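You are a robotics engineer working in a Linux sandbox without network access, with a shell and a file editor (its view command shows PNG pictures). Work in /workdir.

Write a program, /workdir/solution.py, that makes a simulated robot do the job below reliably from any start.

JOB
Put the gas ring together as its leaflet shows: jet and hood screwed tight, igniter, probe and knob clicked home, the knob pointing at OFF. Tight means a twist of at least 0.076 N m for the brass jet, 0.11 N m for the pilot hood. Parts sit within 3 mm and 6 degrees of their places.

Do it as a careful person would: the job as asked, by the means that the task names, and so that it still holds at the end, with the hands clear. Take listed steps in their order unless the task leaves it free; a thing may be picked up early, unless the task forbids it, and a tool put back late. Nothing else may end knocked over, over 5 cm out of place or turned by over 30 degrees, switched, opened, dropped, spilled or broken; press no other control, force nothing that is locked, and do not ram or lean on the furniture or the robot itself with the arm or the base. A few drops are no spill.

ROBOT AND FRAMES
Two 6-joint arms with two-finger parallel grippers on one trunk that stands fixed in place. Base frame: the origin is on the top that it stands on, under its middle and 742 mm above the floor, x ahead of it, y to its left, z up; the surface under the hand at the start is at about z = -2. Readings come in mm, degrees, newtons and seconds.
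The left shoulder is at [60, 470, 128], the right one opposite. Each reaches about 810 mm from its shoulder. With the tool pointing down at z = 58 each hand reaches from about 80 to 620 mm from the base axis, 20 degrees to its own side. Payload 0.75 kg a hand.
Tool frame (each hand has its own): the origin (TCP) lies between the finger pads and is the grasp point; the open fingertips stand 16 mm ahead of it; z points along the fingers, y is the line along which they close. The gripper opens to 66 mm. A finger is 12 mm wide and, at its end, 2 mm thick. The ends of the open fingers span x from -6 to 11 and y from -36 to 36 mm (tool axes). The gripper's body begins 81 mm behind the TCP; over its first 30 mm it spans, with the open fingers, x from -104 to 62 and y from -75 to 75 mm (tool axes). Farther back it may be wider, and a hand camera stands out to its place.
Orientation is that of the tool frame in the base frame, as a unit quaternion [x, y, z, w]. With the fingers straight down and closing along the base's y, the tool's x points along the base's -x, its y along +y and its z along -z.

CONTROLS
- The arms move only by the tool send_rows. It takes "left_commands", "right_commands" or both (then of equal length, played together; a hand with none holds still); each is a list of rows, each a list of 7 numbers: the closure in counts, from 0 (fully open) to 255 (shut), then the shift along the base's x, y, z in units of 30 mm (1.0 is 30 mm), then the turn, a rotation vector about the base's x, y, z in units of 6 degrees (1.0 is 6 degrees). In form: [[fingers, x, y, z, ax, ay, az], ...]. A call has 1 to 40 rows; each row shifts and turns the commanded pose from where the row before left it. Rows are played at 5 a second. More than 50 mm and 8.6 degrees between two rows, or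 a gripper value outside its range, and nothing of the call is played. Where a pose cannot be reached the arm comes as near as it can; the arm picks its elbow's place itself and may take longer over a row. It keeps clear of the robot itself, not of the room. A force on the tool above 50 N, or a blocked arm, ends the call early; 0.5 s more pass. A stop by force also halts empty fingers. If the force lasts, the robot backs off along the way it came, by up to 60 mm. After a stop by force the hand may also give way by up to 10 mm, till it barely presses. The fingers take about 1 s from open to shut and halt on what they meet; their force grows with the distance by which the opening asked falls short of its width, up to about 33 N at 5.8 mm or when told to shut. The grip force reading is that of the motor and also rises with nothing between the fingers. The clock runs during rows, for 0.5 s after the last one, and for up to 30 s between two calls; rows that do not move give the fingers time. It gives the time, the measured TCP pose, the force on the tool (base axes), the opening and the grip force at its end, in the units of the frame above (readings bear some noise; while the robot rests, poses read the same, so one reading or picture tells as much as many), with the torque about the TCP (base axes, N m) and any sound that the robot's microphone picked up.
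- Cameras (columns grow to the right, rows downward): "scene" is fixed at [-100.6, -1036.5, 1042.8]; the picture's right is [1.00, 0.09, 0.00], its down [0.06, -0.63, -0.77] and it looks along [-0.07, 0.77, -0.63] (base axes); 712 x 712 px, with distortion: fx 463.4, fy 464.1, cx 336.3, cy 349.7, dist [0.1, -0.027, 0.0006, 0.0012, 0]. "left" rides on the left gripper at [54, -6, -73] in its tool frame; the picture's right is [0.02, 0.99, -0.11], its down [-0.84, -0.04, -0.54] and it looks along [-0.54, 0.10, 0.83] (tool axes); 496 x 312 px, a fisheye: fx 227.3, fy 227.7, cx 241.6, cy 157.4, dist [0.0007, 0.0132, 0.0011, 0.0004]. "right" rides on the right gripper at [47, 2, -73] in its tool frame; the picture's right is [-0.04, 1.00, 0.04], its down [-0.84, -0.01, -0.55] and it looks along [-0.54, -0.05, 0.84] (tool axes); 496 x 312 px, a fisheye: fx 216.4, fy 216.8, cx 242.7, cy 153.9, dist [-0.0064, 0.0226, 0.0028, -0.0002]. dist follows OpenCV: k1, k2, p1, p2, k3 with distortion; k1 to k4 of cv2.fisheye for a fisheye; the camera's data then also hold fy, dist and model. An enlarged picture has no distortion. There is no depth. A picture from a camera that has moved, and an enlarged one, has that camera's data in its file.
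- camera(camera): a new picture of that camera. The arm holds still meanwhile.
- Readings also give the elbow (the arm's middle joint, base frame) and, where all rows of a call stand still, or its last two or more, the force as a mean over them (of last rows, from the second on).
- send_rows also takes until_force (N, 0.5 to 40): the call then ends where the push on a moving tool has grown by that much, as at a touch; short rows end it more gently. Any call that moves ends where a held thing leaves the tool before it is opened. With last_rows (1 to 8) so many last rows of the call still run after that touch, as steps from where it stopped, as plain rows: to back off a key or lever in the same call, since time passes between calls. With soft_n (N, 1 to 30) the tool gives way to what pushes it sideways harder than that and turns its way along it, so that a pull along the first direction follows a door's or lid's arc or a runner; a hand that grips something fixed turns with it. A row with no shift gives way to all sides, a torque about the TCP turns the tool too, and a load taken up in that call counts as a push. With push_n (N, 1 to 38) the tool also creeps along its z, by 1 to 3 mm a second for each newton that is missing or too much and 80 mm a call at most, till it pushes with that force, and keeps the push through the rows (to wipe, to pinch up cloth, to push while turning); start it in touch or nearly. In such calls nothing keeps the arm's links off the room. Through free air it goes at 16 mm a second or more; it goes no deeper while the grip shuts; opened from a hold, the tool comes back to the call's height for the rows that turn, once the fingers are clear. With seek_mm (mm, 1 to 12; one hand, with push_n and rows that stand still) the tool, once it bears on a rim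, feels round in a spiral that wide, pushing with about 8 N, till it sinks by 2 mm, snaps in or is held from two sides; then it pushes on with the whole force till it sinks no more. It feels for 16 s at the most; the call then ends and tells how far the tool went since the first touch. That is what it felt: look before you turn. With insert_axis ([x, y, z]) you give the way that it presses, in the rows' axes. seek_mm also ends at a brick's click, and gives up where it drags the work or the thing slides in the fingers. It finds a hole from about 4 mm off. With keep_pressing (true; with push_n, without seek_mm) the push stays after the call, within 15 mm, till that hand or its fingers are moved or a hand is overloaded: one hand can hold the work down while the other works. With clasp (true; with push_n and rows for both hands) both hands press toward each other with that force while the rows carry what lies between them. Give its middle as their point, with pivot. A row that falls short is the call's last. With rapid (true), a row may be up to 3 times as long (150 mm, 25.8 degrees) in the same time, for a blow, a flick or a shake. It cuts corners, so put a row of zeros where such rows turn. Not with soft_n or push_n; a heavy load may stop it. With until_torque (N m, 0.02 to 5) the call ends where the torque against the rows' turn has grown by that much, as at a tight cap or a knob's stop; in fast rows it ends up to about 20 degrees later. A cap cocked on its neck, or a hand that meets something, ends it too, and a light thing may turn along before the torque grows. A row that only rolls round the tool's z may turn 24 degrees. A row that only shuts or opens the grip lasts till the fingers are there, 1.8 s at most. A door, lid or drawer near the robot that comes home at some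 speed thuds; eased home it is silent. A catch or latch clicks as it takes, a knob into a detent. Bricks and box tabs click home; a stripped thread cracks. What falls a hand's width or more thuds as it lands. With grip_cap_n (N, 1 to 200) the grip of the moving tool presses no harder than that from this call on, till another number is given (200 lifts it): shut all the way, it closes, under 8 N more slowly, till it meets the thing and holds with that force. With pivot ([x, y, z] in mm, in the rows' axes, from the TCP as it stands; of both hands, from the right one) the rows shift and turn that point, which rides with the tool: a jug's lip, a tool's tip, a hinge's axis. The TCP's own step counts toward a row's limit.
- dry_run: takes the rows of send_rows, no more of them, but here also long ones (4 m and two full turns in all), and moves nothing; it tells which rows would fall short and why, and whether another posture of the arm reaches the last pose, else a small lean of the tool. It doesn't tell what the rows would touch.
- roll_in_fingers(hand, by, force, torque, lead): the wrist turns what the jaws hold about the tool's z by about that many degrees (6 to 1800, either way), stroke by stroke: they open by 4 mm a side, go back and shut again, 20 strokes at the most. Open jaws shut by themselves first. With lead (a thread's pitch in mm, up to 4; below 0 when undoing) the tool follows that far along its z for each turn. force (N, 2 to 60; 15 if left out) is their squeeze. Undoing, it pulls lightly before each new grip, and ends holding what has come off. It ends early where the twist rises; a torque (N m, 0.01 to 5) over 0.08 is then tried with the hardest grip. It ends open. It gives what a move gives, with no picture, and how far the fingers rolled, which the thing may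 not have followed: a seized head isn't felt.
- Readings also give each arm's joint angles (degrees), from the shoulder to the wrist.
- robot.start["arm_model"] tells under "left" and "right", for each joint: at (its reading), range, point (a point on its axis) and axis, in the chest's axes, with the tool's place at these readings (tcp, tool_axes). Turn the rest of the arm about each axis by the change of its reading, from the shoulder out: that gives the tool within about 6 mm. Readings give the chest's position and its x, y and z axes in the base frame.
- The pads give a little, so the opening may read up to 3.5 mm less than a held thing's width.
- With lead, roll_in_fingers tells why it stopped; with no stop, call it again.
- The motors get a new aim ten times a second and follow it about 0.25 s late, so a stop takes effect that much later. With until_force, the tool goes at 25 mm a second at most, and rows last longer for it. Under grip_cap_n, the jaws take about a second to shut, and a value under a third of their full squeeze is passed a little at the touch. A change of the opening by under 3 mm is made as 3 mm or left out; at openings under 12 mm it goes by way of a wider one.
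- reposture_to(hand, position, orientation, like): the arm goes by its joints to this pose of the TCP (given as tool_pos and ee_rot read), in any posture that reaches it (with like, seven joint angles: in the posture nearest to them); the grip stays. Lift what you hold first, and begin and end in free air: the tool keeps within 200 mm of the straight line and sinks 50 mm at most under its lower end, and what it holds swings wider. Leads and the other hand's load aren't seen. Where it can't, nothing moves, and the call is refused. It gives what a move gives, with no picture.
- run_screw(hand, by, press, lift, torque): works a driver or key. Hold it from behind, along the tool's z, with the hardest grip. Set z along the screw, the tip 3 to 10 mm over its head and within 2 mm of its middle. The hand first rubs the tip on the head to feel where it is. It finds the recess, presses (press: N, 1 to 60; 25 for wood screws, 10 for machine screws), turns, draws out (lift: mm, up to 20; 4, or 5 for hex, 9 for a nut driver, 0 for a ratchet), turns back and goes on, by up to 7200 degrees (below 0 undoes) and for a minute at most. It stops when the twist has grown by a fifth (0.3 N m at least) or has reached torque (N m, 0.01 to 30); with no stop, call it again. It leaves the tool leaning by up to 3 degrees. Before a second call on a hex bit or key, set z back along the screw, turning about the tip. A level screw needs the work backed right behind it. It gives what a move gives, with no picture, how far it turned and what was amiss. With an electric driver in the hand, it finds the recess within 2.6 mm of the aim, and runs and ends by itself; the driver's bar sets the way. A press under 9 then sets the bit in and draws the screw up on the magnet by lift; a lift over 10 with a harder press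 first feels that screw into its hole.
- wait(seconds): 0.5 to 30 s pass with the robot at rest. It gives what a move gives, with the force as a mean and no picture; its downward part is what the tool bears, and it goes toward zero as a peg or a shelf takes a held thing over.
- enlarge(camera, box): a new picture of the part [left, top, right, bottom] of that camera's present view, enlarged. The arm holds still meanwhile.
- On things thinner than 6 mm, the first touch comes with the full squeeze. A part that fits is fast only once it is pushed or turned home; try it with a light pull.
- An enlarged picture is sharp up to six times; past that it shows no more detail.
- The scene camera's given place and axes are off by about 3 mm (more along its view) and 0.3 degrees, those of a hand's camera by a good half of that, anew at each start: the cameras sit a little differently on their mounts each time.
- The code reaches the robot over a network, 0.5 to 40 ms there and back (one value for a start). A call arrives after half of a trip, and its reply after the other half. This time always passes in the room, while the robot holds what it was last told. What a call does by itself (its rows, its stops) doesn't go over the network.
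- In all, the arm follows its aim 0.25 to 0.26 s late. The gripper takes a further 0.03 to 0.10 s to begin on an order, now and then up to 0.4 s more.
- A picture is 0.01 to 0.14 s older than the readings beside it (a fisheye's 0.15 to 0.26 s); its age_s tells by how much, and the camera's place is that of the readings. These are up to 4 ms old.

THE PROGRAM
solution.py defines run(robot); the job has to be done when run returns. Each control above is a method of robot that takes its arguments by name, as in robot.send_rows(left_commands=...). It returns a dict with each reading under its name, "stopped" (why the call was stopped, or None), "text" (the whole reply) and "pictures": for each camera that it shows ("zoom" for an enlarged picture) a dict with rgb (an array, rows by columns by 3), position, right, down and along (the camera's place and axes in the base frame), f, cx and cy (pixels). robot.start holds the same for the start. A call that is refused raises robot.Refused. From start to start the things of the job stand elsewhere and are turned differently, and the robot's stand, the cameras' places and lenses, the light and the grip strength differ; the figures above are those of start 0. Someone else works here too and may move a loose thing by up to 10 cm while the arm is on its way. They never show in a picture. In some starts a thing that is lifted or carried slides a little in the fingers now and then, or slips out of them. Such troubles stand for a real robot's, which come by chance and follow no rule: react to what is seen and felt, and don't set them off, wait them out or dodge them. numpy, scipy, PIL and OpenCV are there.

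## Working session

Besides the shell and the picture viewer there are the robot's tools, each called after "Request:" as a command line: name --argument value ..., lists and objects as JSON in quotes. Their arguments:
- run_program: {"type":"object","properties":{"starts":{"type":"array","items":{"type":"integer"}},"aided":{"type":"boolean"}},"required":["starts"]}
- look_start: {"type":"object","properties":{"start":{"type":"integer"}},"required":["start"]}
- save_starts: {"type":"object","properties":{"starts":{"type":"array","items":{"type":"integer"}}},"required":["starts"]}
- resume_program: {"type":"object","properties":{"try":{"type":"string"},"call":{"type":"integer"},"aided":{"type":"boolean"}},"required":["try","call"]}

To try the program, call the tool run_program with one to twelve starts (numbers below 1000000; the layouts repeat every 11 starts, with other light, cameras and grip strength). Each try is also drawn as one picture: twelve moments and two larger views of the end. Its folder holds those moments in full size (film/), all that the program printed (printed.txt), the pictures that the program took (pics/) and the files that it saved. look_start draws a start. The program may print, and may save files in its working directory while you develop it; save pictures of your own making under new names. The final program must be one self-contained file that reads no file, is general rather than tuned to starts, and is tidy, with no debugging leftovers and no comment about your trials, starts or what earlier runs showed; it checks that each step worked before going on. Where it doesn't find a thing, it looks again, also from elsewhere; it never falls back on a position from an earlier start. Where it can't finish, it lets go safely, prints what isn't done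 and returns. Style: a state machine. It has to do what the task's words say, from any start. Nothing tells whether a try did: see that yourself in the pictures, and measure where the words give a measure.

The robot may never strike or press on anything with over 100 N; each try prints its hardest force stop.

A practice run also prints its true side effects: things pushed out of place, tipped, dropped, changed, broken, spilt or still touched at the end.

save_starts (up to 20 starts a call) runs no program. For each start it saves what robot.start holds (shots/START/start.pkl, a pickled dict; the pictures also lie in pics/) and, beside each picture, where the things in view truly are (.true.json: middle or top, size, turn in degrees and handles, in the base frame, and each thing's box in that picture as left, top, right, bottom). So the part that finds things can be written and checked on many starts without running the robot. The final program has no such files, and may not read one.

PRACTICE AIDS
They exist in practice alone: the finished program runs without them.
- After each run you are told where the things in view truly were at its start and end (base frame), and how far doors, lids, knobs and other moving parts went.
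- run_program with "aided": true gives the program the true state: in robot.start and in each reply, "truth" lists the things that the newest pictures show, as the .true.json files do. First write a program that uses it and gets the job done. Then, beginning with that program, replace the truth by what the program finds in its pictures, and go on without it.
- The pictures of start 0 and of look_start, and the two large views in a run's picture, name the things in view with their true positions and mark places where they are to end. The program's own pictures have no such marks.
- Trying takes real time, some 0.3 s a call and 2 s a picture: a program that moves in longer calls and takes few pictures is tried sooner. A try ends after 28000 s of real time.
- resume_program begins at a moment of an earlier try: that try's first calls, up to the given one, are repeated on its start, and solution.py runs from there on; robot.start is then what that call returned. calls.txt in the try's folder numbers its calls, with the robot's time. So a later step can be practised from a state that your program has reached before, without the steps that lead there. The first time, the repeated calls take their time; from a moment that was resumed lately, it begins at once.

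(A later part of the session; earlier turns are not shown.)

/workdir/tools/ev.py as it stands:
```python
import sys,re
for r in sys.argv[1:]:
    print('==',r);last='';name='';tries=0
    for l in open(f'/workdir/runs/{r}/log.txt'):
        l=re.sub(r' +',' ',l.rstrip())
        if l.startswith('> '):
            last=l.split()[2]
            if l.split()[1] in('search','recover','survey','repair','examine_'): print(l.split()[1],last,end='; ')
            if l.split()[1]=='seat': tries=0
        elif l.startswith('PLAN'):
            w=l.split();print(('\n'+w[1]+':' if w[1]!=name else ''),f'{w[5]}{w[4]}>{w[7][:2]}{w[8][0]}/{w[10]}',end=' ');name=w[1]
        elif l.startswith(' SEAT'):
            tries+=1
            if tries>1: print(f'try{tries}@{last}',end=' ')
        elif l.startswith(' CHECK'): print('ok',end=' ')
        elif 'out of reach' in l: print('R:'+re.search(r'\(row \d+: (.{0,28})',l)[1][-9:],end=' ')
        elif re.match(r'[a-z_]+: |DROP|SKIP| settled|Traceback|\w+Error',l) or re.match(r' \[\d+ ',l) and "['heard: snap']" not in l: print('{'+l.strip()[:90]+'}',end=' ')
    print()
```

Request:
run_program --starts '[40,41,42,43,44,45,46,47,48,49,50,51]'

```text
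start 40: the program ran to its end; ended at 1808 s after 1807 calls; force stops 0; side effects: none; picture: runs/038_start40/film.png
truly, at the start (base frame, mm): gas ring body middle [232.0, 142.0, 24.0], turned -96.0 degrees; air collar middle [414.0, 455.0, 15.0], turned 95.0 degrees; burner dish middle [248.0, 400.0, 7.0], turned -80.0 degrees; burner cross middle [479.0, 385.0, 18.0], turned -97.0 degrees; burner head middle [437.0, 203.0, 5.0], turned -101.0 degrees; burner head middle [479.0, 168.0, 5.0], turned -51.0 degrees; burner head middle [457.0, 58.0, 5.0], turned -75.0 degrees; burner head middle [132.0, -285.0, 5.0], turned -55.0 degrees; pan support middle [295.0, -139.0, 48.0], turned -92.0 degrees; pan support middle [343.0, -141.0, 48.0], turned -92.0 degrees; pan support middle [391.0, -143.0, 48.0], turned -92.0 degrees; pan support middle [439.0, -145.0, 48.0], turned -92.0 degrees; brass jet middle [201.0, -187.0, 3.0], turned 173.0 degrees; pilot hood middle [491.0, -225.0, 3.0], turned 93.0 degrees; spark igniter middle [325.0, -225.0, 33.0], turned -92.0 degrees; flame probe middle [423.0, -215.0, 31.0], turned -34.0 degrees
truly, at the end (base frame, mm): gas ring body middle [232.0, 142.0, 24.0], turned -96.0 degrees; air collar middle [227.0, 177.0, 53.0], turned -6.0 degrees; burner dish middle [228.0, 176.0, 40.0], turned -87.0 degrees; burner cross middle [228.0, 177.0, 85.0], turned 84.0 degrees; burner head middle [223.0, 138.0, 93.0], turned 78.0 degrees; burner head middle [188.0, 181.0, 93.0], turned 10.0 degrees; burner head middle [232.0, 216.0, 93.0], turned -90.0 degrees; burner head middle [266.0, 173.0, 93.0], turned -62.0 degrees; pan support middle [164.0, 126.0, 74.0], turned -141.0 degrees; pan support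 middle [354.0, 82.0, 1.0], turned -4.0 degrees; pan support middle [177.0, 239.0, 73.0], turned 129.0 degrees; pan support middle [290.0, 227.0, 73.0], turned 39.0 degrees; pilot hood middle [228.0, 177.0, 107.0], turned -131.0 degrees; flame probe middle [202.0, 157.0, 65.0], turned -35.0 degrees; gas knob middle [194.0, 48.0, 43.0], turned -97.0 degrees; long firebrick middle [356.0, -490.0, 32.0], turned -16.0 degrees
> finish 1806 1801.2 3062
The gas ring is assembled.

start 41: the program ran to its end; ended at 1210 s after 1180 calls; force stops 0; side effects: none; picture: runs/038_start41/film.png
truly, at the start (base frame, mm): gas ring body middle [231.0, 63.0, 20.0], turned -178.0 degrees; air collar middle [552.0, 465.0, 12.0], turned 19.0 degrees; burner dish middle [253.0, 372.0, 4.0], turned -88.0 degrees; burner cross middle [446.0, 357.0, 14.0], turned -82.0 degrees; burner head middle [148.0, -99.0, 1.0], turned -82.0 degrees; burner head middle [425.0, 175.0, 1.0], turned -69.0 degrees; burner head middle [538.0, -157.0, 1.0], turned -70.0 degrees; burner head middle [497.0, 260.0, 1.0], turned 97.0 degrees; pan support middle [284.0, -171.0, 45.0], turned -83.0 degrees; pan support middle [333.0, -165.0, 45.0], turned -83.0 degrees; pan support middle [381.0, -159.0, 45.0], turned -83.0 degrees; pan support middle [429.0, -153.0, 45.0], turned -83.0 degrees; brass jet middle [197.0, -87.0, 0.0], turned -170.0 degrees; pilot hood middle [408.0, -12.0, -1.0], turned -152.0 degrees; spark igniter middle [329.0, -252.0, 30.0], turned -83.0 degrees; flame probe middle [406.0, -242.0, 30.0], turned -83.0 degrees
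truly, at the end (base frame, mm): gas ring body middle [231.0, 64.0, 20.0], turned -178.0 degrees; burner dish middle [264.0, 74.0, 37.0], turned -95.0 degrees; burner cross middle [265.0, 73.0, 83.0], turned -89.0 degrees; burner head middle [304.0, 74.0, 91.0], turned -94.0 degrees; burner head middle [225.0, 72.0, 91.0], turned -57.0 degrees; burner head middle [180.0, -93.0, 6.0], turned -90.0 degrees; pan support middle [251.0, -182.0, 45.0], turned -88.0 degrees; pan support middle [302.0, -180.0, 45.0], turned -88.0 degrees; pan support middle [351.0, -179.0, 45.0], turned -88.0 degrees; pan support middle [399.0, -177.0, 45.0], turned -88.0 degrees; brass jet middle [264.0, 74.0, 49.0], turned 98.0 degrees; pilot hood middle [408.0, -12.0, -1.0], turned -152.0 degrees; spark igniter middle [287.0, 97.0, 61.0], turned 172.0 degrees; flame probe middle [240.0, 96.0, 61.0], turned 117.0 degrees; gas knob middle [434.0, 59.0, 3.0], turned -98.0 degrees; long firebrick middle [267.0, -515.0, 33.0], turned -6.0 degrees
> finish 1179 1204.7 2188
Not done: head, hood, support, support, support, support, knob.

start 42: the program ran to its end; ended at 1573 s after 1606 calls; force stops 0; side effects: none; picture: runs/038_start42/film.png
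truly, at the start (base frame, mm): gas ring body middle [241.0, 151.0, 23.0], turned -175.0 degrees; air collar middle [183.0, 349.0, 15.0], turned -82.0 degrees; burner dish middle [327.0, 363.0, 7.0], turned 17.0 degrees; burner cross middle [486.0, 438.0, 18.0], turned 111.0 degrees; burner head middle [594.0, 433.0, 5.0], turned -86.0 degrees; burner head middle [195.0, -152.0, 5.0], turned 118.0 degrees; burner head middle [460.0, 332.0, 5.0], turned 81.0 degrees; burner head middle [345.0, -34.0, 5.0], turned -95.0 degrees; pan support middle [305.0, -130.0, 48.0], turned -87.0 degrees; pan support middle [353.0, -127.0, 48.0], turned -87.0 degrees; pan support middle [401.0, -124.0, 48.0], turned -87.0 degrees; pan support middle [449.0, -122.0, 48.0], turned -87.0 degrees; brass jet middle [164.0, -11.0, 3.0], turned 1.0 degrees; pilot hood middle [433.0, 153.0, 3.0], turned 126.0 degrees; spark igniter middle [405.0, -202.0, 31.0], turned 88.0 degrees; flame probe middle [352.0, -185.0, 31.0], turned 29.0 degrees
truly, at the end (base frame, mm): gas ring body middle [241.0, 151.0, 23.0], turned -175.0 degrees; air collar middle [273.0, 162.0, 53.0], turned -86.0 degrees; burner dish middle [274.0, 161.0, 40.0], turned -16.0 degrees; burner cross middle [273.0, 162.0, 84.0], turned 95.0 degrees; burner head middle [270.0, 201.0, 93.0], turned 160.0 degrees; burner head middle [277.0, 122.0, 93.0], turned 129.0 degrees; burner head middle [234.0, 158.0, 93.0], turned 92.0 degrees; burner head middle [312.0, 166.0, 93.0], turned -22.0 degrees; pan support middle [324.0, 223.0, 72.0], turned 50.0 degrees; pan support middle [334.0, 111.0, 72.0], turned -40.0 degrees; pan support middle [223.0, 100.0, 72.0], turned -130.0 degrees; pan support middle [212.0, 213.0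, 72.0], turned 140.0 degrees; pilot hood middle [273.0, 162.0, 106.0], turned 48.0 degrees; spark igniter middle [294.0, 186.0, 63.0], turned 152.0 degrees; flame probe middle [249.0, 182.0, 63.0], turned 9.0 degrees; gas knob middle [141.0, 169.0, 43.0], turned -175.0 degrees
> finish 1605 1567.8 2815
The gas ring is assembled.

start 43: the program ran to its end; ended at 1724 s after 1754 calls; force stops 0; side effects: none; picture: runs/038_start43/film.png
truly, at the start (base frame, mm): gas ring body middle [307.0, 137.0, 27.0], turned -83.0 degrees; air collar middle [419.0, 510.0, 18.0], turned -154.0 degrees; burner dish middle [269.0, 420.0, 10.0], turned -20.0 degrees; burner cross middle [438.0, 369.0, 21.0], turned -70.0 degrees; burner head middle [395.0, 447.0, 8.0], turned -82.0 degrees; burner head middle [473.0, 270.0, 8.0], turned -102.0 degrees; burner head middle [461.0, 190.0, 8.0], turned -112.0 degrees; burner head middle [505.0, 115.0, 8.0], turned -103.0 degrees; pan support middle [352.0, -82.0, 53.0], turned -88.0 degrees; pan support middle [402.0, -81.0, 53.0], turned -88.0 degrees; pan support middle [451.0, -79.0, 53.0], turned -88.0 degrees; pan support middle [501.0, -77.0, 53.0], turned -88.0 degrees; brass jet middle [122.0, 42.0, 6.0], turned 51.0 degrees; pilot hood middle [179.0, -296.0, 6.0], turned 77.0 degrees; spark igniter middle [452.0, -155.0, 35.0], turned -48.0 degrees; flame probe middle [382.0, -146.0, 35.0], turned -131.0 degrees
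truly, at the end (base frame, mm): gas ring body middle [307.0, 137.0, 27.0], turned -83.0 degrees; air collar middle [294.0, 171.0, 58.0], turned 6.0 degrees; burner dish middle [295.0, 170.0, 44.0], turned -29.0 degrees; burner cross middle [294.0, 171.0, 91.0], turned -83.0 degrees; burner head middle [299.0, 131.0, 99.0], turned -134.0 degrees; burner head middle [254.0, 166.0, 99.0], turned -155.0 degrees; burner head middle [289.0, 211.0, 99.0], turned -88.0 degrees; burner head middle [334.0, 176.0, 99.0], turned -108.0 degrees; pan support middle [229.0, 221.0, 78.0], turned 142.0 degrees; pan support middle [346.0, 237.0, 78.0], turned 52.0 degrees; pan support middle [359.0, 120.0, 78.0], turned -38.0 degrees; pan support middle [243.0, 105.0, 79.0], turned -128.0 degrees; pilot hood middle [294.0, 171.0, 113.0], turned -20.0 degrees; spark igniter middle [268.0, 191.0, 69.0], turned -83.0 degrees; flame probe middle [274.0, 145.0, 69.0], turned -144.0 degrees; gas knob middle [292.0, 34.0, 47.0], turned -83.0 degrees
> finish 1752 1714.3 2909
The gas ring is assembled.

start 44: the program ran to its end; ended at 1661 s after 1747 calls; force stops 0; side effects: none; picture: runs/038_start44/film.png
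truly, at the start (base frame, mm): gas ring body middle [251.0, 175.0, 25.0], turned -174.0 degrees; air collar middle [467.0, 501.0, 17.0], turned -120.0 degrees; burner dish middle [293.0, 439.0, 10.0], turned 9.0 degrees; burner cross middle [438.0, 374.0, 20.0], turned -86.0 degrees; burner head middle [425.0, 232.0, 7.0], turned 129.0 degrees; burner head middle [564.0, 435.0, 7.0], turned 26.0 degrees; burner head middle [127.0, -34.0, 7.0], turned -96.0 degrees; burner head middle [445.0, 92.0, 7.0], turned -91.0 degrees; pan support middle [343.0, -123.0, 49.0], turned -74.0 degrees; pan support middle [388.0, -110.0, 49.0], turned -74.0 degrees; pan support middle [433.0, -97.0, 49.0], turned -74.0 degrees; pan support middle [477.0, -85.0, 49.0], turned -74.0 degrees; brass jet middle [214.0, -37.0, 6.0], turned 117.0 degrees; pilot hood middle [456.0, 181.0, 5.0], turned -119.0 degrees; spark igniter middle [401.0, -210.0, 33.0], turned -13.0 degrees; flame probe middle [464.0, -195.0, 33.0], turned -4.0 degrees
truly, at the end (base frame, mm): gas ring body middle [250.0, 175.0, 25.0], turned -174.0 degrees; air collar middle [282.0, 186.0, 54.0], turned -82.0 degrees; burner dish middle [282.0, 186.0, 41.0], turned 0.0 degrees; burner cross middle [282.0, 186.0, 85.0], turned -170.0 degrees; burner head middle [244.0, 180.0, 93.0], turned 157.0 degrees; burner head middle [288.0, 149.0, 93.0], turned 167.0 degrees; burner head middle [275.0, 224.0, 93.0], turned -170.0 degrees; pan support middle [221.0, 235.0, 74.0], turned 141.0 degrees; pan support middle [331.0, 246.0, 73.0], turned 51.0 degrees; pan support middle [342.0, 138.0, 73.0], turned -39.0 degrees; pan support middle [232.0, 125.0, 74.0], turned -129.0 degrees; brass jet middle [282.0, 186.0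, 52.0], turned -138.0 degrees; pilot hood middle [282.0, 186.0, 106.0], turned 120.0 degrees; spark igniter middle [301.0, 210.0, 65.0], turned -142.0 degrees; flame probe middle [258.0, 206.0, 65.0], turned -18.0 degrees; gas knob middle [153.0, 191.0, 45.0], turned -174.0 degrees
> finish 1746 1654.2 2935
The gas ring is assembled.

start 45: the program ran to its end; ended at 1544 s after 1591 calls; force stops 0; side effects: none; picture: runs/038_start45/film.png
truly, at the start (base frame, mm): gas ring body middle [115.0, 240.0, 20.0], turned 8.0 degrees; air collar middle [411.0, 597.0, 11.0], turned 152.0 degrees; burner dish middle [226.0, 563.0, 3.0], turned 110.0 degrees; burner cross middle [517.0, 574.0, 14.0], turned -82.0 degrees; burner head middle [442.0, 387.0, 1.0], turned 19.0 degrees; burner head middle [366.0, 348.0, 1.0], turned 8.0 degrees; burner head middle [394.0, 433.0, 1.0], turned -94.0 degrees; burner head middle [263.0, -49.0, 1.0], turned 82.0 degrees; pan support middle [333.0, 1.0, 45.0], turned -90.0 degrees; pan support middle [382.0, 1.0, 45.0], turned -90.0 degrees; pan support middle [431.0, 2.0, 45.0], turned -90.0 degrees; pan support middle [480.0, 2.0, 45.0], turned -90.0 degrees; brass jet middle [112.0, 16.0, -1.0], turned -18.0 degrees; pilot hood middle [344.0, 199.0, -1.0], turned -10.0 degrees; spark igniter middle [368.0, -85.0, 30.0], turned -90.0 degrees; flame probe middle [446.0, -85.0, 30.0], turned -90.0 degrees
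truly, at the end (base frame, mm): gas ring body middle [115.0, 240.0, 20.0], turned 8.0 degrees; air collar middle [82.0, 228.0, 51.0], turned -84.0 degrees; burner dish middle [82.0, 227.0, 37.0], turned -1.0 degrees; burner cross middle [82.0, 227.0, 83.0], turned -172.0 degrees; burner head middle [42.0, 222.0, 91.0], turned -38.0 degrees; burner head middle [77.0, 267.0, 91.0], turned -60.0 degrees; burner head middle [88.0, 187.0, 91.0], turned -176.0 degrees; burner head middle [122.0, 233.0, 91.0], turned -76.0 degrees; pan support middle [132.0, 292.0, 70.0], turned 53.0 degrees; pan support middle [17.0, 276.0, 70.0], turned 143.0 degrees; pan support middle [33.0, 162.0, 70.0], turned -127.0 degrees; pan support middle [147.0, 178.0, 70.0], turned -37.0 degrees; brass jet middle [82.0, 227.0, 49.0], turned -128.0 degrees; pilot hood middle [82.0, 227.0, 105.0], turned -103.0 degrees; spark igniter middle [63.0, 201.0, 61.0], turned -52.0 degrees; flame probe middle [108.0, 208.0, 61.0], turned -113.0 degrees
> finish 1590 1535.6 2730
The gas ring is assembled.

start 46: the program ran to its end; ended at 1597 s after 1628 calls; force stops 0; side effects: none; picture: runs/038_start46/film.png
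truly, at the start (base frame, mm): gas ring body middle [246.0, 96.0, 18.0], turned 87.0 degrees; air collar middle [240.0, 343.0, 9.0], turned 47.0 degrees; burner dish middle [302.0, 493.0, 2.0], turned 61.0 degrees; burner cross middle [506.0, 434.0, 12.0], turned 135.0 degrees; burner head middle [407.0, 153.0, -1.0], turned -64.0 degrees; burner head middle [432.0, 267.0, -1.0], turned 100.0 degrees; burner head middle [489.0, 278.0, -1.0], turned -155.0 degrees; burner head middle [494.0, 178.0, -1.0], turned -50.0 degrees; pan support middle [331.0, -142.0, 42.0], turned -90.0 degrees; pan support middle [378.0, -142.0, 42.0], turned -90.0 degrees; pan support middle [425.0, -141.0, 42.0], turned -90.0 degrees; pan support middle [472.0, -141.0, 42.0], turned -90.0 degrees; brass jet middle [204.0, -133.0, -2.0], turned 15.0 degrees; pilot hood middle [86.0, 33.0, -3.0], turned -137.0 degrees; spark igniter middle [364.0, -224.0, 27.0], turned -90.0 degrees; flame probe middle [443.0, -198.0, 25.0], turned 78.0 degrees
truly, at the end (base frame, mm): gas ring body middle [246.0, 96.0, 18.0], turned 87.0 degrees; air collar middle [252.0, 62.0, 47.0], turned -4.0 degrees; burner dish middle [252.0, 63.0, 34.0], turned -16.0 degrees; burner cross middle [252.0, 62.0, 78.0], turned -93.0 degrees; burner head middle [214.0, 64.0, 86.0], turned -85.0 degrees; burner head middle [291.0, 60.0, 86.0], turned -88.0 degrees; burner head middle [250.0, 24.0, 86.0], turned -99.0 degrees; burner head middle [254.0, 100.0, 86.0], turned -174.0 degrees; pan support middle [310.0, 114.0, 66.0], turned 42.0 degrees; pan support middle [200.0, 121.0, 66.0], turned 132.0 degrees; pan support middle [193.0, 10.0, 66.0], turned -138.0 degrees; pan support middle [304.0, 5.0, 66.0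], turned -48.0 degrees; brass jet middle [252.0, 63.0, 45.0], turned 14.0 degrees; pilot hood middle [252.0, 62.0, 99.0], turned 11.0 degrees; spark igniter middle [273.0, 39.0, 57.0], turned -3.0 degrees; gas knob middle [278.0, 190.0, 37.0], turned 86.0 degrees
> finish 1627 1591.0 2770
The gas ring is assembled.

start 47: the program ran to its end; ended at 1601 s after 1684 calls; force stops 0; side effects: none; picture: runs/038_start47/film.png
truly, at the start (base frame, mm): gas ring body middle [217.0, 177.0, 23.0], turned 84.0 degrees; air collar middle [483.0, 529.0, 14.0], turned 162.0 degrees; burner dish middle [254.0, 463.0, 6.0], turned 70.0 degrees; burner cross middle [447.0, 420.0, 17.0], turned -104.0 degrees; burner head middle [416.0, 243.0, 4.0], turned 58.0 degrees; burner head middle [112.0, -73.0, 4.0], turned 59.0 degrees; burner head middle [473.0, 53.0, 4.0], turned 10.0 degrees; burner head middle [428.0, 325.0, 4.0], turned -95.0 degrees; pan support middle [291.0, -116.0, 47.0], turned 21.0 degrees; pan support middle [338.0, -85.0, 47.0], turned -80.0 degrees; pan support middle [386.0, -77.0, 47.0], turned -80.0 degrees; pan support middle [433.0, -69.0, 47.0], turned -80.0 degrees; brass jet middle [179.0, -31.0, 2.0], turned 47.0 degrees; pilot hood middle [375.0, 167.0, 2.0], turned 68.0 degrees; spark igniter middle [331.0, -157.0, 30.0], turned 19.0 degrees; flame probe middle [414.0, -158.0, 32.0], turned -80.0 degrees
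truly, at the end (base frame, mm): gas ring body middle [217.0, 172.0, 23.0], turned 83.0 degrees; air collar middle [222.0, 138.0, 52.0], turned 82.0 degrees; burner dish middle [221.0, 138.0, 39.0], turned 50.0 degrees; burner cross middle [222.0, 138.0, 84.0], turned 173.0 degrees; burner head middle [183.0, 143.0, 92.0], turned 21.0 degrees; burner head middle [226.0, 178.0, 92.0], turned 6.0 degrees; burner head middle [217.0, 100.0, 92.0], turned -12.0 degrees; burner head middle [260.0, 134.0, 92.0], turned 82.0 degrees; pan support middle [271.0, 76.0, 71.0], turned -52.0 degrees; pan support middle [159.0, 89.0, 71.0], turned -142.0 degrees; pan support middle [284.0, 187.0, 71.0], turned 38.0 degrees; pan support middle [172.0, 201.0, 71.0], turned 128.0 degrees; brass jet middle [222.0, 138.0, 50.0], turned -142.0 degrees; pilot hood middle [222.0, 138.0, 105.0], turned 19.0 degrees; spark igniter middle [241.0, 113.0, 63.0], turned 16.0 degrees; flame probe middle [247.0, 158.0, 63.0], turned -26.0 degrees
> finish 1683 1595.5 2885
The gas ring is assembled.

start 48: the program ran to its end; ended at 1690 s after 1738 calls; force stops 0; side effects: none; picture: runs/038_start48/film.png
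truly, at the start (base frame, mm): gas ring body middle [224.0, 129.0, 22.0], turned 169.0 degrees; air collar middle [520.0, 469.0, 14.0], turned -158.0 degrees; burner dish middle [256.0, 448.0, 6.0], turned 19.0 degrees; burner cross middle [426.0, 399.0, 17.0], turned -88.0 degrees; burner head middle [161.0, -172.0, 4.0], turned -19.0 degrees; burner head middle [438.0, 230.0, 4.0], turned -98.0 degrees; burner head middle [455.0, 162.0, 4.0], turned -74.0 degrees; burner head middle [466.0, 64.0, 4.0], turned -97.0 degrees; pan support middle [270.0, -82.0, 47.0], turned -93.0 degrees; pan support middle [318.0, -85.0, 47.0], turned -93.0 degrees; pan support middle [366.0, -87.0, 47.0], turned -93.0 degrees; pan support middle [415.0, -89.0, 47.0], turned -93.0 degrees; brass jet middle [166.0, -84.0, 2.0], turned -79.0 degrees; pilot hood middle [451.0, 304.0, 2.0], turned -42.0 degrees; spark igniter middle [300.0, -169.0, 32.0], turned -93.0 degrees; flame probe middle [368.0, -196.0, 30.0], turned 70.0 degrees
truly, at the end (base frame, mm): gas ring body middle [224.0, 129.0, 22.0], turned 169.0 degrees; burner dish middle [259.0, 130.0, 39.0], turned -3.0 degrees; burner cross middle [260.0, 131.0, 84.0], turned -101.0 degrees; burner head middle [298.0, 123.0, 92.0], turned -118.0 degrees; burner head middle [267.0, 170.0, 92.0], turned 159.0 degrees; burner head middle [221.0, 138.0, 92.0], turned -70.0 degrees; burner head middle [252.0, 91.0, 92.0], turned -108.0 degrees; pan support middle [327.0, 176.0, 73.0], turned 34.0 degrees; pan support middle [191.0, 85.0, 73.0], turned -146.0 degrees; pan support middle [305.0, 64.0, 72.0], turned -56.0 degrees; pan support middle [213.0, 198.0, 73.0], turned 124.0 degrees; brass jet middle [259.0, 130.0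, 50.0], turned 141.0 degrees; pilot hood middle [260.0, 131.0, 106.0], turned -113.0 degrees; spark igniter middle [286.0, 148.0, 63.0], turned 121.0 degrees; flame probe middle [241.0, 157.0, 63.0], turned 43.0 degrees; gas knob middle [133.0, 174.0, 42.0], turned 169.0 degrees
> finish 1737 1684.6 2994
The gas ring is assembled.

start 49: the program ran to its end; ended at 1747 s after 1749 calls; force stops 0; side effects: none; picture: runs/038_start49/film.png
truly, at the start (base frame, mm): gas ring body middle [327.0, 125.0, 22.0], turned -85.0 degrees; air collar middle [437.0, 369.0, 14.0], turned 107.0 degrees; burner dish middle [234.0, 389.0, 6.0], turned -106.0 degrees; burner cross middle [545.0, 429.0, 17.0], turned 164.0 degrees; burner head middle [486.0, 235.0, 4.0], turned -164.0 degrees; burner head middle [143.0, -88.0, 4.0], turned 148.0 degrees; burner head middle [476.0, 78.0, 4.0], turned -73.0 degrees; burner head middle [226.0, -138.0, 4.0], turned -145.0 degrees; pan support middle [329.0, -121.0, 46.0], turned -97.0 degrees; pan support middle [375.0, -127.0, 46.0], turned -97.0 degrees; pan support middle [421.0, -133.0, 46.0], turned -97.0 degrees; pan support middle [466.0, -139.0, 46.0], turned -97.0 degrees; brass jet middle [184.0, 91.0, 3.0], turned 22.0 degrees; pilot hood middle [137.0, 1.0, 2.0], turned 98.0 degrees; spark igniter middle [350.0, -206.0, 31.0], turned -97.0 degrees; flame probe middle [419.0, -189.0, 29.0], turned 46.0 degrees
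truly, at the end (base frame, mm): gas ring body middle [310.0, 67.0, 22.0], turned -84.0 degrees; air collar middle [299.0, 99.0, 51.0], turned -83.0 degrees; burner dish middle [299.0, 100.0, 38.0], turned -95.0 degrees; burner cross middle [299.0, 99.0, 81.0], turned 95.0 degrees; burner head middle [261.0, 96.0, 89.0], turned 147.0 degrees; burner head middle [336.0, 103.0, 89.0], turned 169.0 degrees; burner head middle [295.0, 136.0, 89.0], turned -74.0 degrees; burner head middle [302.0, 61.0, 89.0], turned -138.0 degrees; pan support middle [358.0, 50.0, 69.0], turned -39.0 degrees; pan support middle [250.0, 40.0, 69.0], turned -129.0 degrees; pan support middle [348.0, 158.0, 69.0], turned 51.0 degrees; pan support middle [240.0, 148.0, 69.0], turned 141.0 degrees; pilot hood middle [299.0, 99.0, 102.0], turned 43.0 degrees; spark igniter middle [275.0, 118.0, 61.0], turned -112.0 degrees; flame probe middle [279.0, 75.0, 62.0], turned 45.0 degrees; gas knob middle [293.0, -29.0, 41.0], turned -85.0 degrees
> finish 1747 1736.9 2924
The gas ring is assembled.

start 50: the program did not end by itself; ended at 172 s after 167 calls; force stops 0; side effects: none; picture: runs/038_start50/film.png
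truly, at the start (base frame, mm): gas ring body middle [318.0, 59.0, 26.0], turned -103.0 degrees; air collar middle [522.0, 411.0, 17.0], turned 34.0 degrees; burner dish middle [316.0, 347.0, 10.0], turned 170.0 degrees; burner cross middle [467.0, 280.0, 20.0], turned -96.0 degrees; burner head middle [499.0, 195.0, 7.0], turned 74.0 degrees; burner head middle [514.0, 146.0, 7.0], turned -84.0 degrees; burner head middle [503.0, -34.0, 7.0], turned 2.0 degrees; burner head middle [518.0, 36.0, 7.0], turned -76.0 degrees; pan support middle [302.0, -182.0, 50.0], turned -93.0 degrees; pan support middle [349.0, -185.0, 50.0], turned -93.0 degrees; pan support middle [396.0, -187.0, 50.0], turned -93.0 degrees; pan support middle [443.0, -189.0, 50.0], turned -93.0 degrees; brass jet middle [137.0, -43.0, 6.0], turned 33.0 degrees; pilot hood middle [212.0, -187.0, 5.0], turned 120.0 degrees; spark igniter middle [324.0, -289.0, 33.0], turned -66.0 degrees; flame probe middle [408.0, -250.0, 33.0], turned 156.0 degrees
truly, at the end (base frame, mm): gas ring body middle [318.0, 59.0, 26.0], turned -103.0 degrees; air collar middle [522.0, 411.0, 17.0], turned 34.0 degrees; burner dish middle [316.0, 347.0, 10.0], turned 170.0 degrees; burner cross middle [467.0, 280.0, 20.0], turned -96.0 degrees; burner head middle [499.0, 195.0, 7.0], turned 74.0 degrees; burner head middle [514.0, 146.0, 7.0], turned -84.0 degrees; burner head middle [503.0, -34.0, 7.0], turned 2.0 degrees; burner head middle [518.0, 36.0, 7.0], turned -76.0 degrees; pan support middle [302.0, -182.0, 50.0], turned -93.0 degrees; pan support middle [349.0, -185.0, 50.0], turned -93.0 degrees; pan support middle [396.0, -187.0, 50.0], turned -93.0 degrees; pan support middle [443.0, -189.0,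 50.0], turned -93.0 degrees; brass jet middle [137.0, -43.0, 6.0], turned 33.0 degrees; pilot hood middle [212.0, -187.0, 5.0], turned 120.0 degrees; spark igniter middle [324.0, -289.0, 33.0], turned -66.0 degrees; flame probe middle [408.0, -250.0, 33.0], turned 156.0 degrees

start 51: the program ran to its end; ended at 1747 s after 1771 calls; force stops 0; side effects: none; picture: runs/038_start51/film.png
truly, at the start (base frame, mm): gas ring body middle [232.0, 142.0, 24.0], turned -96.0 degrees; air collar middle [414.0, 455.0, 15.0], turned 95.0 degrees; burner dish middle [248.0, 400.0, 7.0], turned -80.0 degrees; burner cross middle [479.0, 385.0, 18.0], turned -97.0 degrees; burner head middle [437.0, 203.0, 5.0], turned -101.0 degrees; burner head middle [479.0, 168.0, 5.0], turned -51.0 degrees; burner head middle [457.0, 58.0, 5.0], turned -75.0 degrees; burner head middle [132.0, -285.0, 5.0], turned -55.0 degrees; pan support middle [295.0, -139.0, 48.0], turned -92.0 degrees; pan support middle [343.0, -141.0, 48.0], turned -92.0 degrees; pan support middle [391.0, -143.0, 48.0], turned -92.0 degrees; pan support middle [439.0, -145.0, 48.0], turned -92.0 degrees; brass jet middle [201.0, -187.0, 3.0], turned 173.0 degrees; pilot hood middle [491.0, -225.0, 3.0], turned 93.0 degrees; spark igniter middle [325.0, -225.0, 33.0], turned -92.0 degrees; flame probe middle [423.0, -215.0, 31.0], turned -34.0 degrees
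truly, at the end (base frame, mm): gas ring body middle [232.0, 142.0, 24.0], turned -96.0 degrees; air collar middle [227.0, 177.0, 53.0], turned -97.0 degrees; burner dish middle [228.0, 176.0, 40.0], turned -87.0 degrees; burner cross middle [227.0, 176.0, 85.0], turned 174.0 degrees; burner head middle [222.0, 137.0, 93.0], turned -174.0 degrees; burner head middle [188.0, 180.0, 93.0], turned -164.0 degrees; burner head middle [231.0, 216.0, 93.0], turned -66.0 degrees; burner head middle [265.0, 172.0, 93.0], turned -61.0 degrees; pan support middle [164.0, 126.0, 74.0], turned -141.0 degrees; pan support middle [278.0, 114.0, 74.0], turned -51.0 degrees; pan support middle [290.0, 227.0, 73.0], turned 39.0 degrees; pan support middle [176.0, 240.0, 74.0], turned 129.0 degrees; brass jet middle [227.0, 177.0, 52.0], turned -10.0 degrees; pilot hood middle [227.0, 176.0, 107.0], turned 2.0 degrees; spark igniter middle [207.0, 202.0, 64.0], turned -137.0 degrees; flame probe middle [202.0, 157.0, 64.0], turned -79.0 degrees
> finish 1770 1739.7 3120
The gas ring is assembled.
```

```bash
cd /workdir; python3 tools/ev.py 038_start40 038_start41; tail -5 runs/038_start50/log.txt; cat runs/038_start50/printed.txt | tail; tail -3 runs/038_start50/calls.txt; dmesg 2>/dev/null | tail -5; free -m
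```

```text
== 038_start40
survey 0; 
jet: R6.4>NoF/0  L0.4>0T/0  L0.9>0T/2  L0.9>0T/2  L0.9>0T/2 ok 
igniter: R6.0>NoF/0  L0.0>1T/0 ok 
probe: R5.9>2T/20  L0.6>2T/2 ok 
collar: L1.6>3T/2 ok 
dish: L0.0>4T/0 ok 
cross: L0.5>5T/2 ok 
head: L1.5>9T/0 ok  L0.4>6T/1 ok  L0.9>8T/0 {take: the fingers missed the head}  L1.4>8T/10 ok  R6.4>NoF/1  L0.4>7T/0 ok 
hood: R7.5>NoF/0  L1.5>10T/0  L0.8>10T/0  L0.8>10T/1  L3.0>10T/1 {[1221 send_rows] ['stopped in row 2 (left hand): the held thing left the tool; the command} {fasten: the left arm was stopped: stopped in row 2 (left hand): the held thing left the to} recover 1221;  L0.8>10T/0 ok 
support: R9.1>14F/8  L0.0>13T/0 ok  R8.4>14F/8  L0.0>12T/0 ok  R8.3>11T/49 ok  R3.2>14T/10 ok 
knob: R1.4>15T/10 ok 
== 038_start41
survey 0; 
jet: L1.4>0T/0  L0.9>0T/2  L0.9>0T/2  L0.9>0T/3  L0.9>0T/1 ok 
igniter: R2.3>1T/20 ok 
probe: R1.5>2T/10 ok 
collar: L3.3>3T/0 ok 
dish: L0.0>4T/0 ok 
cross: L0.5>5T/1 ok 
head: L1.5>9T/1 ok  L0.4>6T/1 ok  L1.4>8T/0 ok  R0.6>7T/0 {[881 send_rows] ['heard: thud', 'stopped in row 6 (right hand): the held thing left the to} {carry: the right arm was stopped: stopped in row 6 (right hand): the held thing left the t} recover 881; search 882; {settled head 0.66 [524.36 -72.02 2.31] [ 0.01 0.01 -1. ] 0.9}  R30.8>NoF/41 {take: the fingers missed the head}  R32.0>NoF/51  R10.6>7T/40 {take: the fingers missed the head}  R10.8>7T/38 {take: the fingers missed the head}  R11.3>7T/48 {take: the fingers missed the head}  R12.9>7T/38 {take: the fingers missed the head}  R13.3>7T/38 {take: the fingers missed the head}  R13.8>7T/48 {take: the fingers missed the head}  R14.4>7T/38 {take: the fingers missed the head}  R14.8>7T/38 {take: the fingers missed the head}  R15.3>7T/48 {take: the fingers missed the head}  R15.4>7T/38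 {take: the fingers missed the head}  R15.8>7T/38 {take: the fingers missed the head}  R16.3>7T/48 {take: the fingers missed the head}  R16.9>7T/38 {take: the fingers missed the head} {plan: no way is left to get the head to its seat} 
   found head 0.63 [516.87  30.91   6.66] [ 0.01 -0.01  1.  ] False
   found head 0.6 [497.75 189.65   6.51] [-0.01  0.01  1.  ] False
   found head 0.59 [512.63 140.22   6.56] [ 0.   -0.01  1.  ] False
   found hood 0.62 [ 208.37 -190.83    4.67] [-0.01  0.01  1.  ] False
   found jet 0.66 [135.01 -46.27   4.72] [0. 0. 1.] False
165 171.3 s send_rows
166 172.4 s wait
167 172.4 s enlarge
               total        used        free      shared  buff/cache   available
Mem:            3984         404        2538          13        1298        3579
Swap:              0           0           0
```

View /workdir/runs/038_start40/film.png

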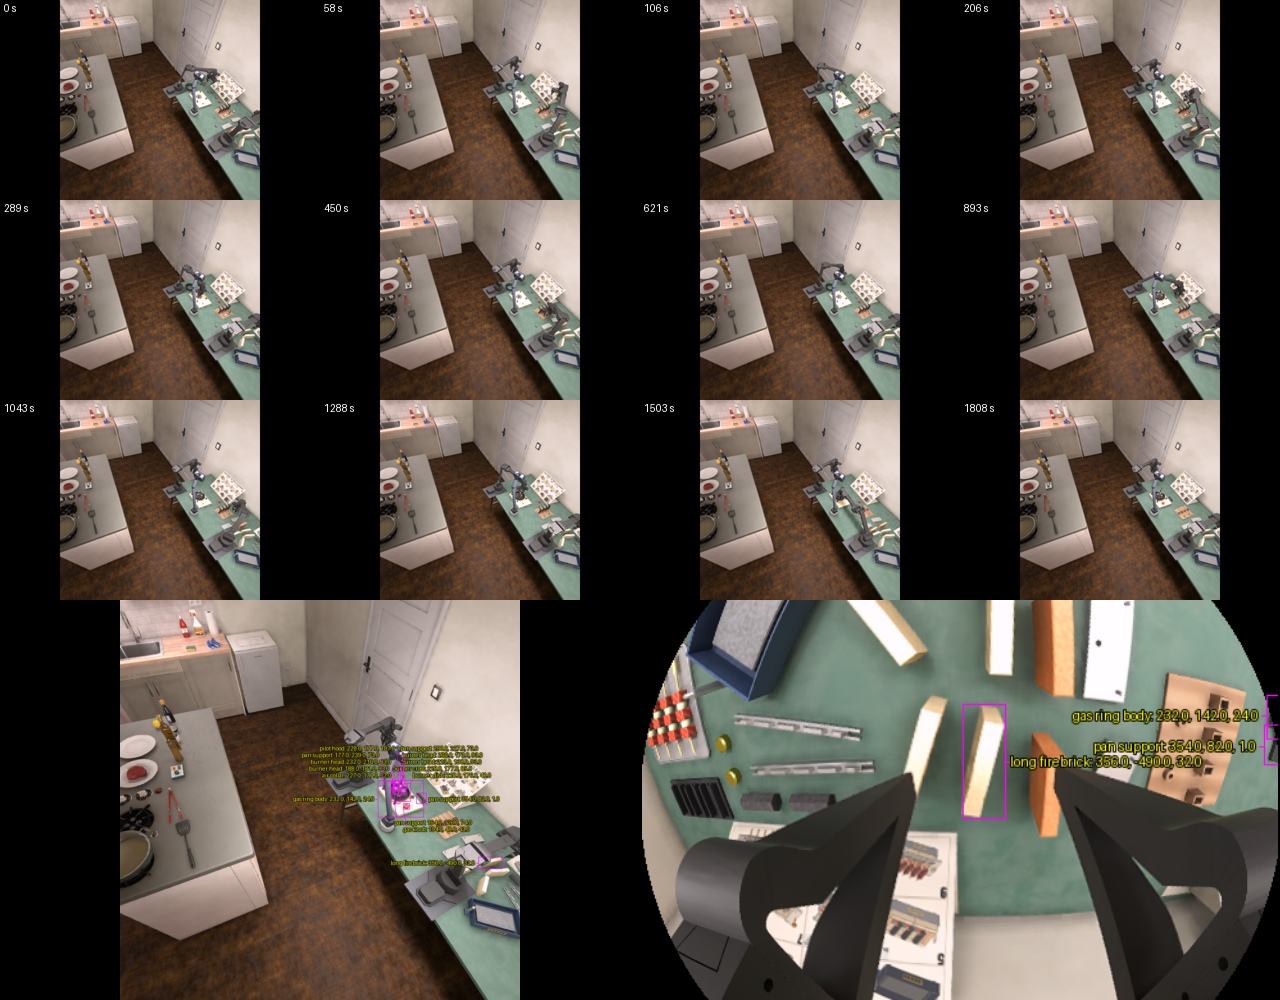

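```bash
cd /workdir; awk '/^PLAN support/{f=1} f' runs/038_start40/log.txt | cut -c1-170 | sed -e 's/  */ /g' | tail -150
```

```text
 base 0.78 [-0.01 -0. 0. -0. 0. 0.01]
 entry [ 0.47 0.28 17.65 -0.08 -0.05 0.04] [-0.4 -2.6 3.2]
 down [ 0.14 -0.02 0.35 -0.08 0.21 0.05] [-0.6 -0.6 11.3] 2
#149 held 0.7 8.9 [ 0.98 -0.15 -0.67 0.01 0.45 -0.08]
 SEAT support [1.43 1.02 0.25 0.13]
> fasten 1421 1450.8 2612
> release 1421 1450.8 2612
> check 1427 1456.0 2618
#150 body 0.63 [ 0.14 -0.04 0.53 0.04 0.11 -0.19]
 base 0.79 [-0.08 0.1 -0.04 0.01 0. 0.11]
#151 part 0.69 1.0 [-1.06 -0.34 2.03 -0.31 -1.28 -0.15]
 CHECK support [ 1.11 2.03 1.32 -0.15] [-0.97 0.49]
> plan 1430 1457.0 2620
PLAN support 12 cost 8.4 R to 14 False lean 8 [ 435.05 -164.94 2.5 ] [145.47 113.81 28.76]
> approach 1430 1457.0 2620
#152 part 0.74 1.0 [ 0.6 1.21 1.78 1.57 -0.02 0.32]
#153 part 0.75 1.0 [ 0.24 0.22 0.37 0.04 -0.1 0.06]
> take 1438 1471.6 2629
 at part -0.2 [ 0.61 0.09 0.23 -0.03 -0. -0.19] [-6.3 -6.6 0. ]
#154 held 0.71 8.9 [ 0.32 0.08 0.43 0.03 -0.75 0.23]
> lift 1449 1480.0 2635
 socket [0.7 0.16] [ 0.6 0.7 -6.4]
> carry 1465 1491.2 2647
> seat 1467 1496.3 2652
#155 held 0.73 8.9 [-1.22 0.05 0.2 -0.53 0.06 -0.17]
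#156 body 0.73 [-0.39 -0.4 -0.45 0.01 0.03 0.05]
 base 0.74 [-0.01 -0.03 -0.05 0.02 0.02 0.02]
 entry [-0.53 -0.09 19.27 -0.06 -0.07 -0.24] [-0.2 3.4 2.3]
 down [-0.53 -0. 0.48 -0.28 0.25 0.06] [ 0.4 15.5 9.5] 2
#157 held 0.67 8.9 [ 1.1 -0.01 -0.92 0.29 0.74 -0.08]
 SEAT support [1.37 1.18 0.49 0.1 ]
> release 1488 1512.4 2683
> plan 1495 1518.2 2689
PLAN support 12 cost 0.0 L to 12 True lean 0 [145.16 114.15 28.25] [304.85 244.62 28.25]
> approach 1495 1518.2 2689
#158 part 0.73 1.0 [ 0.85 0.06 2.92 -0.2 -2.36 -0.08]
#159 part 0.74 1.0 [ 0.52 0.49 0.28 0.08 -0.59 0. ]
> take 1503 1533.1 2699
 at part -0.4 [-0.46 0.18 0.39 -0.16 0.04 0.12] [-0.5 0.7 2.9]
#160 held 0.71 8.9 [-0.23 -0.14 2.21 -0.45 0.3 0.15]
> lift 1514 1541.5 2707
 socket [0.83 0.4 ] [-0.9 0.2 -7.3]
> carry 1530 1552.6 2724
> seat 1532 1561.4 2731
#161 held 0.74 8.9 [-0.21 0.05 0.44 0.16 -0.58 -0.05]
#162 body 0.73 [ 1.13 0.6 0.17 0.01 -0.01 0.33]
 base 0.75 [ 0.01 0.02 0. 0.01 -0.01 0.01]
 entry [-0.6 1.12 16.01 0.32 -0.1 -0.2 ] [-4.7 4.4 0.6]
 down [-0.07 -1.16 0.1 -0.07 0.17 -0.05] [-2.6 -0.8 10.1] 2
#163 held 0.73 8.9 [ 0.7 -0.1 -0.75 0.81 0.86 0.14]
 SEAT support [ 1.43 0.86 1.01 -0.19]
> fasten 1558 1581.0 2762
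> release 1558 1581.0 2762
> check 1564 1586.3 2769
#164 body 0.59 [0.02 0.34 0.52 0. 0.04 0.04]
 base 0.75 [-0.37 -0.48 -0.04 -0.01 -0.02 -0.32]
#165 part 0.73 1.0 [ 0.48 -0.11 2.26 -0.13 -2.64 -0.34]
 CHECK support [ 0.49 2.26 2.64 -0.34] [-0.97 0.49]
> plan 1567 1587.4 2771
PLAN support 11 cost 8.3 R to 11 True lean 49 [ 339.86 -159.44 2.29] [290.74 98.79 28.9 ]
> approach 1567 1587.4 2771
#166 part 0.67 1.0 [ 6.09 -0.33 3.4 0.28 -2.2 -0.72]
#167 part 0.7 1.0 [ 1.65 0.15 1.1 0.27 -0.86 -0.07]
> take 1575 1604.2 2781
 at part 0.3 [-0.16 -0.06 -0.29 -0.12 0.24 0.25] [-4.5 -4. 3.1]
#168 held 0.72 8.9 [-0.08 -0.04 3.19 0.62 1.79 0.16]
> lift 1585 1612.0 2786
 socket [0.71 0.57] [ 0.8 1.4 -7. ]
> carry 1601 1623.1 2798
> seat 1603 1627.3 2805
#169 held 0.54 9.1 [-0.68 0.88 -0.28 -0.06 10.63 0.49]
#170 body 0.66 [ 0.26 0.73 -0.72 -0.04 0.02 -0.3 ]
 base 0.59 [-0.15 -0.54 -0.01 0.01 0.01 0.08]
 entry [ 0.22 0.09 19.33 0.18 0.19 -0.03] [-2.3 -2. -4.9]
 stuck [ 1.69 -0.89 -13.09] [-7.2 -9.9 1.9]
 down [ 1.55 2.39 -1.48 0.7 0.01 -0.17] [-0.7 -7.5 1.3] 2
#171 held 0.41 9.1 [-6.01 -0.33 5.04 0.31 1.35 -0.72]
 SEAT support [ 3.03 -9.08 1.61 0.62]
> fasten 1639 1656.0 2858
> release 1639 1656.0 2858
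> check 1645 1661.3 2863
#172 body 0.62 [ 0.94 0.69 -0.07 -0.03 -0. -0. ]
 base 0.75 [-0.83 -0.81 -0.01 0.01 -0.01 0.05]
#173 part 0.47 0.5 [ 0.46 -1.22 1.71 0.38 -0.09 0.66]
 CHECK support [1.31 1.71 0.39 0.66] [-0.97 0.49]
> plan 1648 1662.4 2865
PLAN support 14 cost 3.2 R to 14 True lean 10 [ 295.18 -156.42 1.09] [145.5 113.25 28.1 ]
> approach 1648 1662.4 2865
#174 part 0.63 1.0 [ 5.24 -4.77 2.88 -1.7 -1.72 0.21]
#175 part 0.65 1.0 [ 0.28 0.06 0.41 0.09 -0.06 -0.05]
> take 1655 1672.1 2872
 at part -0.5 [-0.43 0.36 0.5 -0.14 0.01 0. ] [1.1 0.6 4. ]
#176 held 0.64 8.9 [ 0.2 0.13 0.02 0.1 -0.48 0.22]
> lift 1665 1679.7 2877
 socket [0.75 0.16] [ 0.5 -0.4 -6.6]
> carry 1682 1691.6 2888
> seat 1683 1695.4 2892
#177 held 0.73 8.9 [-0.68 0. -0.17 0.12 0.56 -0.09]
#178 body 0.73 [-0.75 -0.61 -0.13 0.01 0. 0.05]
 base 0.74 [-0.01 -0.03 -0.01 0.01 -0.01 0.01]
 entry [-0.01 0.09 13.19 0.08 -0.46 -0.17] [ -1.2 -16.8 -3.8]
 down [-0.99 -0.39 0.84 -0.3 0.43 -0.01] [-0.1 9.5 14.4] 2
#179 held 0.62 8.9 [ 1.04 -0.03 -0.75 0.23 1.36 -0.08]
 SEAT support [1.32 1.39 0.93 0.04]
> fasten 1717 1721.1 2937
> release 1717 1721.1 2937
> check 1724 1727.1 2945
#180 body 0.63 [-0.09 0.41 -0.1 0. -0.01 -0.04]
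 base 0.71 [-0. -0.01 0.02 0.01 -0.02 -0. ]
#181 part 0.7 1.0 [ 0.64 -0.15 1.21 0.32 -0.72 -0.14]
 CHECK support [ 0.66 1.21 0.78 -0.14] [-0.97 0.49]
> plan 1727 1728.1 2947
PLAN knob 15 cost 1.4 R to 15 True lean 10 [444.04 -17.79 -5.42] [192.69 49.8 31.64]
> approach 1727 1728.1 2947
#182 part 0.78 0.79 [-0.79 0.22 1.32 0.01 -0.45 -1.61]
#183 part 0.77 0.86 [-0.18 0.06 -0.08 0. 0. -0.03]
> take 1734 1737.0 2953
 at part -0.1 [-0.28 -0.39 0.1 0.09 -0.08 0.08] [2.3 2. 3.1]
#184 held 0.78 33.6 [0.05 0.14 0.12 0.16 0.16 0.19]
> lift 1744 1745.1 2960
> carry 1751 1751.1 2966
> seat 1753 1754.9 2970
#185 held 0.77 33.6 [ 0.02 0.01 -0.04 -0.16 -0.01 -0.05]
#186 body 0.62 [ 0.05 -0.33 -0.12 -0.07 0.01 -0.16]
 base 0.72 [-0.06 -0.16 0.03 -0.04 -0.03 0.04]
 entry [-0.11 -1.34 10.97 -0.14 -0.05 0.03] [-1.2 -6.6 1.1]
 down [ 0.04 -0.48 2.14 -0.24 -0.13 -0.11] [-0.5 -3.1 9.9] 2
#187 held 0.78 33.6 [ 0. 0. 0.09 -0.01 -0.06 -0.28]
 SEAT knob [0.37 2.05 0.27 0.16]
> fasten 1782 1776.3 3001
 press [ 0.37 2.04 0.36 -0.05] [-0.6 -5.8 14.3] 2
 press [0.33 1.98 0.28 0.12] [ 0.2 -4. 17.6] 2
 press [ 0.33 1.96 0.37 -0.05] [ 0.2 -4. 18.3] 2
 press [ 0.34 1.96 0.36 -0.21] [ 0.2 -1.9 26.6] 2
 press [ 0.32 1.8 0.32 -0.04] [ 0.2 -1.8 27.1] 2
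 [1793 send_rows] ['heard: snap']
 press [0.7 0.5 0.32 0.04] [ 1.1 1.1 24.5] 3
#188 body 0.63 [ 2.23 0.11 1.04 -0.09 -0.07 0.3 ]
 base 0.73 [-0.68 -0.21 -0.03 -0.01 -0.02 -0.05]
#189 held 0.78 33.6 [ 0. -0.02 -0.37 0.04 0.29 0.07]
 skew -0.1 -0.07759261758856825
> release 1798 1795.0 3054
> check 1803 1800.1 3059
#190 body 0.67 [ 0.44 0.41 -0.19 -0.03 -0.04 -0.17]
 base 0.76 [-1.37 -0.18 -0.06 -0.01 -0.02 0.07]
#191 part 0.76 0.79 [-0.21 0.11 0.12 0.08 -0.05 -0.31]
 CHECK knob [ 0.24 0.12 0.09 -0.31] [-0.97 0.49]
> plan 1806 1801.2 3062
> finish 1806 1801.2 3062
The gas ring is assembled.
```

```bash
cd /workdir && cat runs/038_start50/log.txt | cut -c1-170 | sed -e 's/  */ /g'; ls -la runs/038_start50; grep -n -A22 '^> take_stock' runs/038_start51/log.txt | head -40 | cut -c1-120
```

```text
/workdir/runs/038_start50
> survey 0 0.0 1
 guess [2.49 0.7 1. ] [328.86 104.33 -4.7 ]
> calibrate 110 70.3 95
 calibrated [1.01 0.56] [0.7 0.73 0.73 0.75 0.73 0.72 0.7 0.72 0.78 0.73 0.75 0.75 0.76 0.73 0.76 0.74]
 calibrated [1.01 0.56] [0.7 0.73 0.72 0.75 0.73 0.72 0.7 0.72 0.78 0.73 0.75 0.75 0.76 0.73 0.76 0.74] [316.28 88.82 -2.27 -0. -0. -1.8 ]
> take_stock 167 172.4 278
 found dish 0.76 [316.15 342.74 9.19] [ 0. -0. 1.] False
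 found cross 0.59 [466.68 274.55 20.97] [-0.01 -0.03 1. ] False
 found collar 0.67 [521.64 405.92 18.61] [-0.01 0. 1. ] False
 found support 0.68 [ 443.31 -191.9 47.24] [0. 0.07 1. ] False
 found support 0.65 [ 392.64 -189.58 47.72] [ 0.01 -0. 1. ] False
 found support 0.64 [ 343.91 -189.48 48.77] [ 0.04 -0.05 1. ] False
 found support 0.62 [ 297.17 -185.1 48.16] [-0. -0.04 1. ] False
 found knob 0.79 [619.88 364.61 7.47] [ 0.01 -0. 1. ] False
 found probe 0.74 [ 404.29 -255.02 33.09] [0. 0. 1.] False
 found igniter 0.68 [ 319.28 -293.19 33.28] [-0. 0. 1.] False
 found head 0.64 [501.07 -39.33 6.78] [0.01 0. 1. ] False
 found head 0.63 [516.87 30.91 6.66] [ 0.01 -0.01 1. ] False
 found head 0.6 [497.75 189.65 6.51] [-0.01 0.01 1. ] False
 found head 0.59 [512.63 140.22 6.56] [ 0. -0.01 1. ] False
 found hood 0.62 [ 208.37 -190.83 4.67] [-0.01 0.01 1. ] False
 found jet 0.66 [135.01 -46.27 4.72] [0. 0. 1.] False
total 193080
drwxr-xr-x  4 agent agent     4096 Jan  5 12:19 .
drwxr-xr-x 88 agent agent     4096 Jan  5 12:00 ..
-rw-r--r--  1 agent agent     3089 Jan  1  1970 calls.txt
drwxr-xr-x  2 agent agent     4096 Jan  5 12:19 film
-rw-r--r--  1 agent agent  1015825 Jan  1  1970 film.png
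-rw-r--r--  1 agent agent     1493 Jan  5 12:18 log.txt
drwxr-xr-x  2 agent agent     4096 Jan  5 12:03 pics
-rw-r--r--  1 agent agent        0 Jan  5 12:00 printed.txt
-rw-r--r--  1 agent agent 67645010 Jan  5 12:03 rec.pkl
-rw-r--r--  1 agent agent      803 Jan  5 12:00 solution.py
-rw-r--r--  1 agent agent  3538445 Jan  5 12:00 state0.pkl
-rw-r--r--  1 agent agent 56810631 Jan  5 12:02 stock110.pkl
-rw-r--r--  1 agent agent 68663730 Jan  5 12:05 stock167.pkl
7:> take_stock 155 171.9 235
8-   found dish 0.77 [246.06 402.61   7.29] [0. 0. 1.] False
9-   found cross 0.61 [477.26 388.29  19.01] [ 0.02 -0.02  1.  ] False
10-   found collar 0.61 [411.94 457.95  15.12] [-0.01  0.    1.  ] False
11-   found support 0.64 [ 293.82 -135.09   46.05] [ 0.01 -0.    1.  ] False
12-   found support 0.63 [ 340.79 -137.33   45.98] [ 0.03 -0.    1.  ] False
13-   found support 0.62 [ 439.17 -141.96   46.02] [0.02 0.01 1.  ] False
14-   found support 0.56 [ 389.46 -138.42   45.41] [0.02 0.   1.  ] False
15-   found knob 0.78 [443.51 -16.98   5.09] [0. 0. 1.] False
16-   found probe 0.68 [ 422.81 -212.7    31.01] [ 0.01 -0.    1.  ] False
17-   found igniter 0.63 [ 324.82 -222.43   31.64] [ 0. -0.  1.] False
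18-   found head 0.69 [ 131.22 -283.09    4.54] [ 0. -0.  1.] False
19-   found head 0.66 [455.61  61.02   3.96] [-0.    0.01  1.  ] False
20-   found head 0.63 [477.42 171.79   3.75] [-0.01  0.01  1.  ] False
21-   found head 0.61 [435.51 206.42   3.92] [0.   0.01 1.  ] False
22-   found hood 0.69 [ 490.64 -222.      2.15] [-0.01 -0.    1.  ] False
23-   found jet 0.68 [ 200.69 -184.8     2.62] [-0.01 -0.    1.  ] False
24-> examine 155 171.9 1269
25-   review dish 0.77 [0.77 0.75 0.8 ]
26-   review cross 0.61 [0.59 0.63 0.62]
27-   review collar 0.61 [0.61 0.61]
28-   review support 0.64 [0.57 0.72]
29-   review support 0.63 [0.72 0.58 0.5 ]
```

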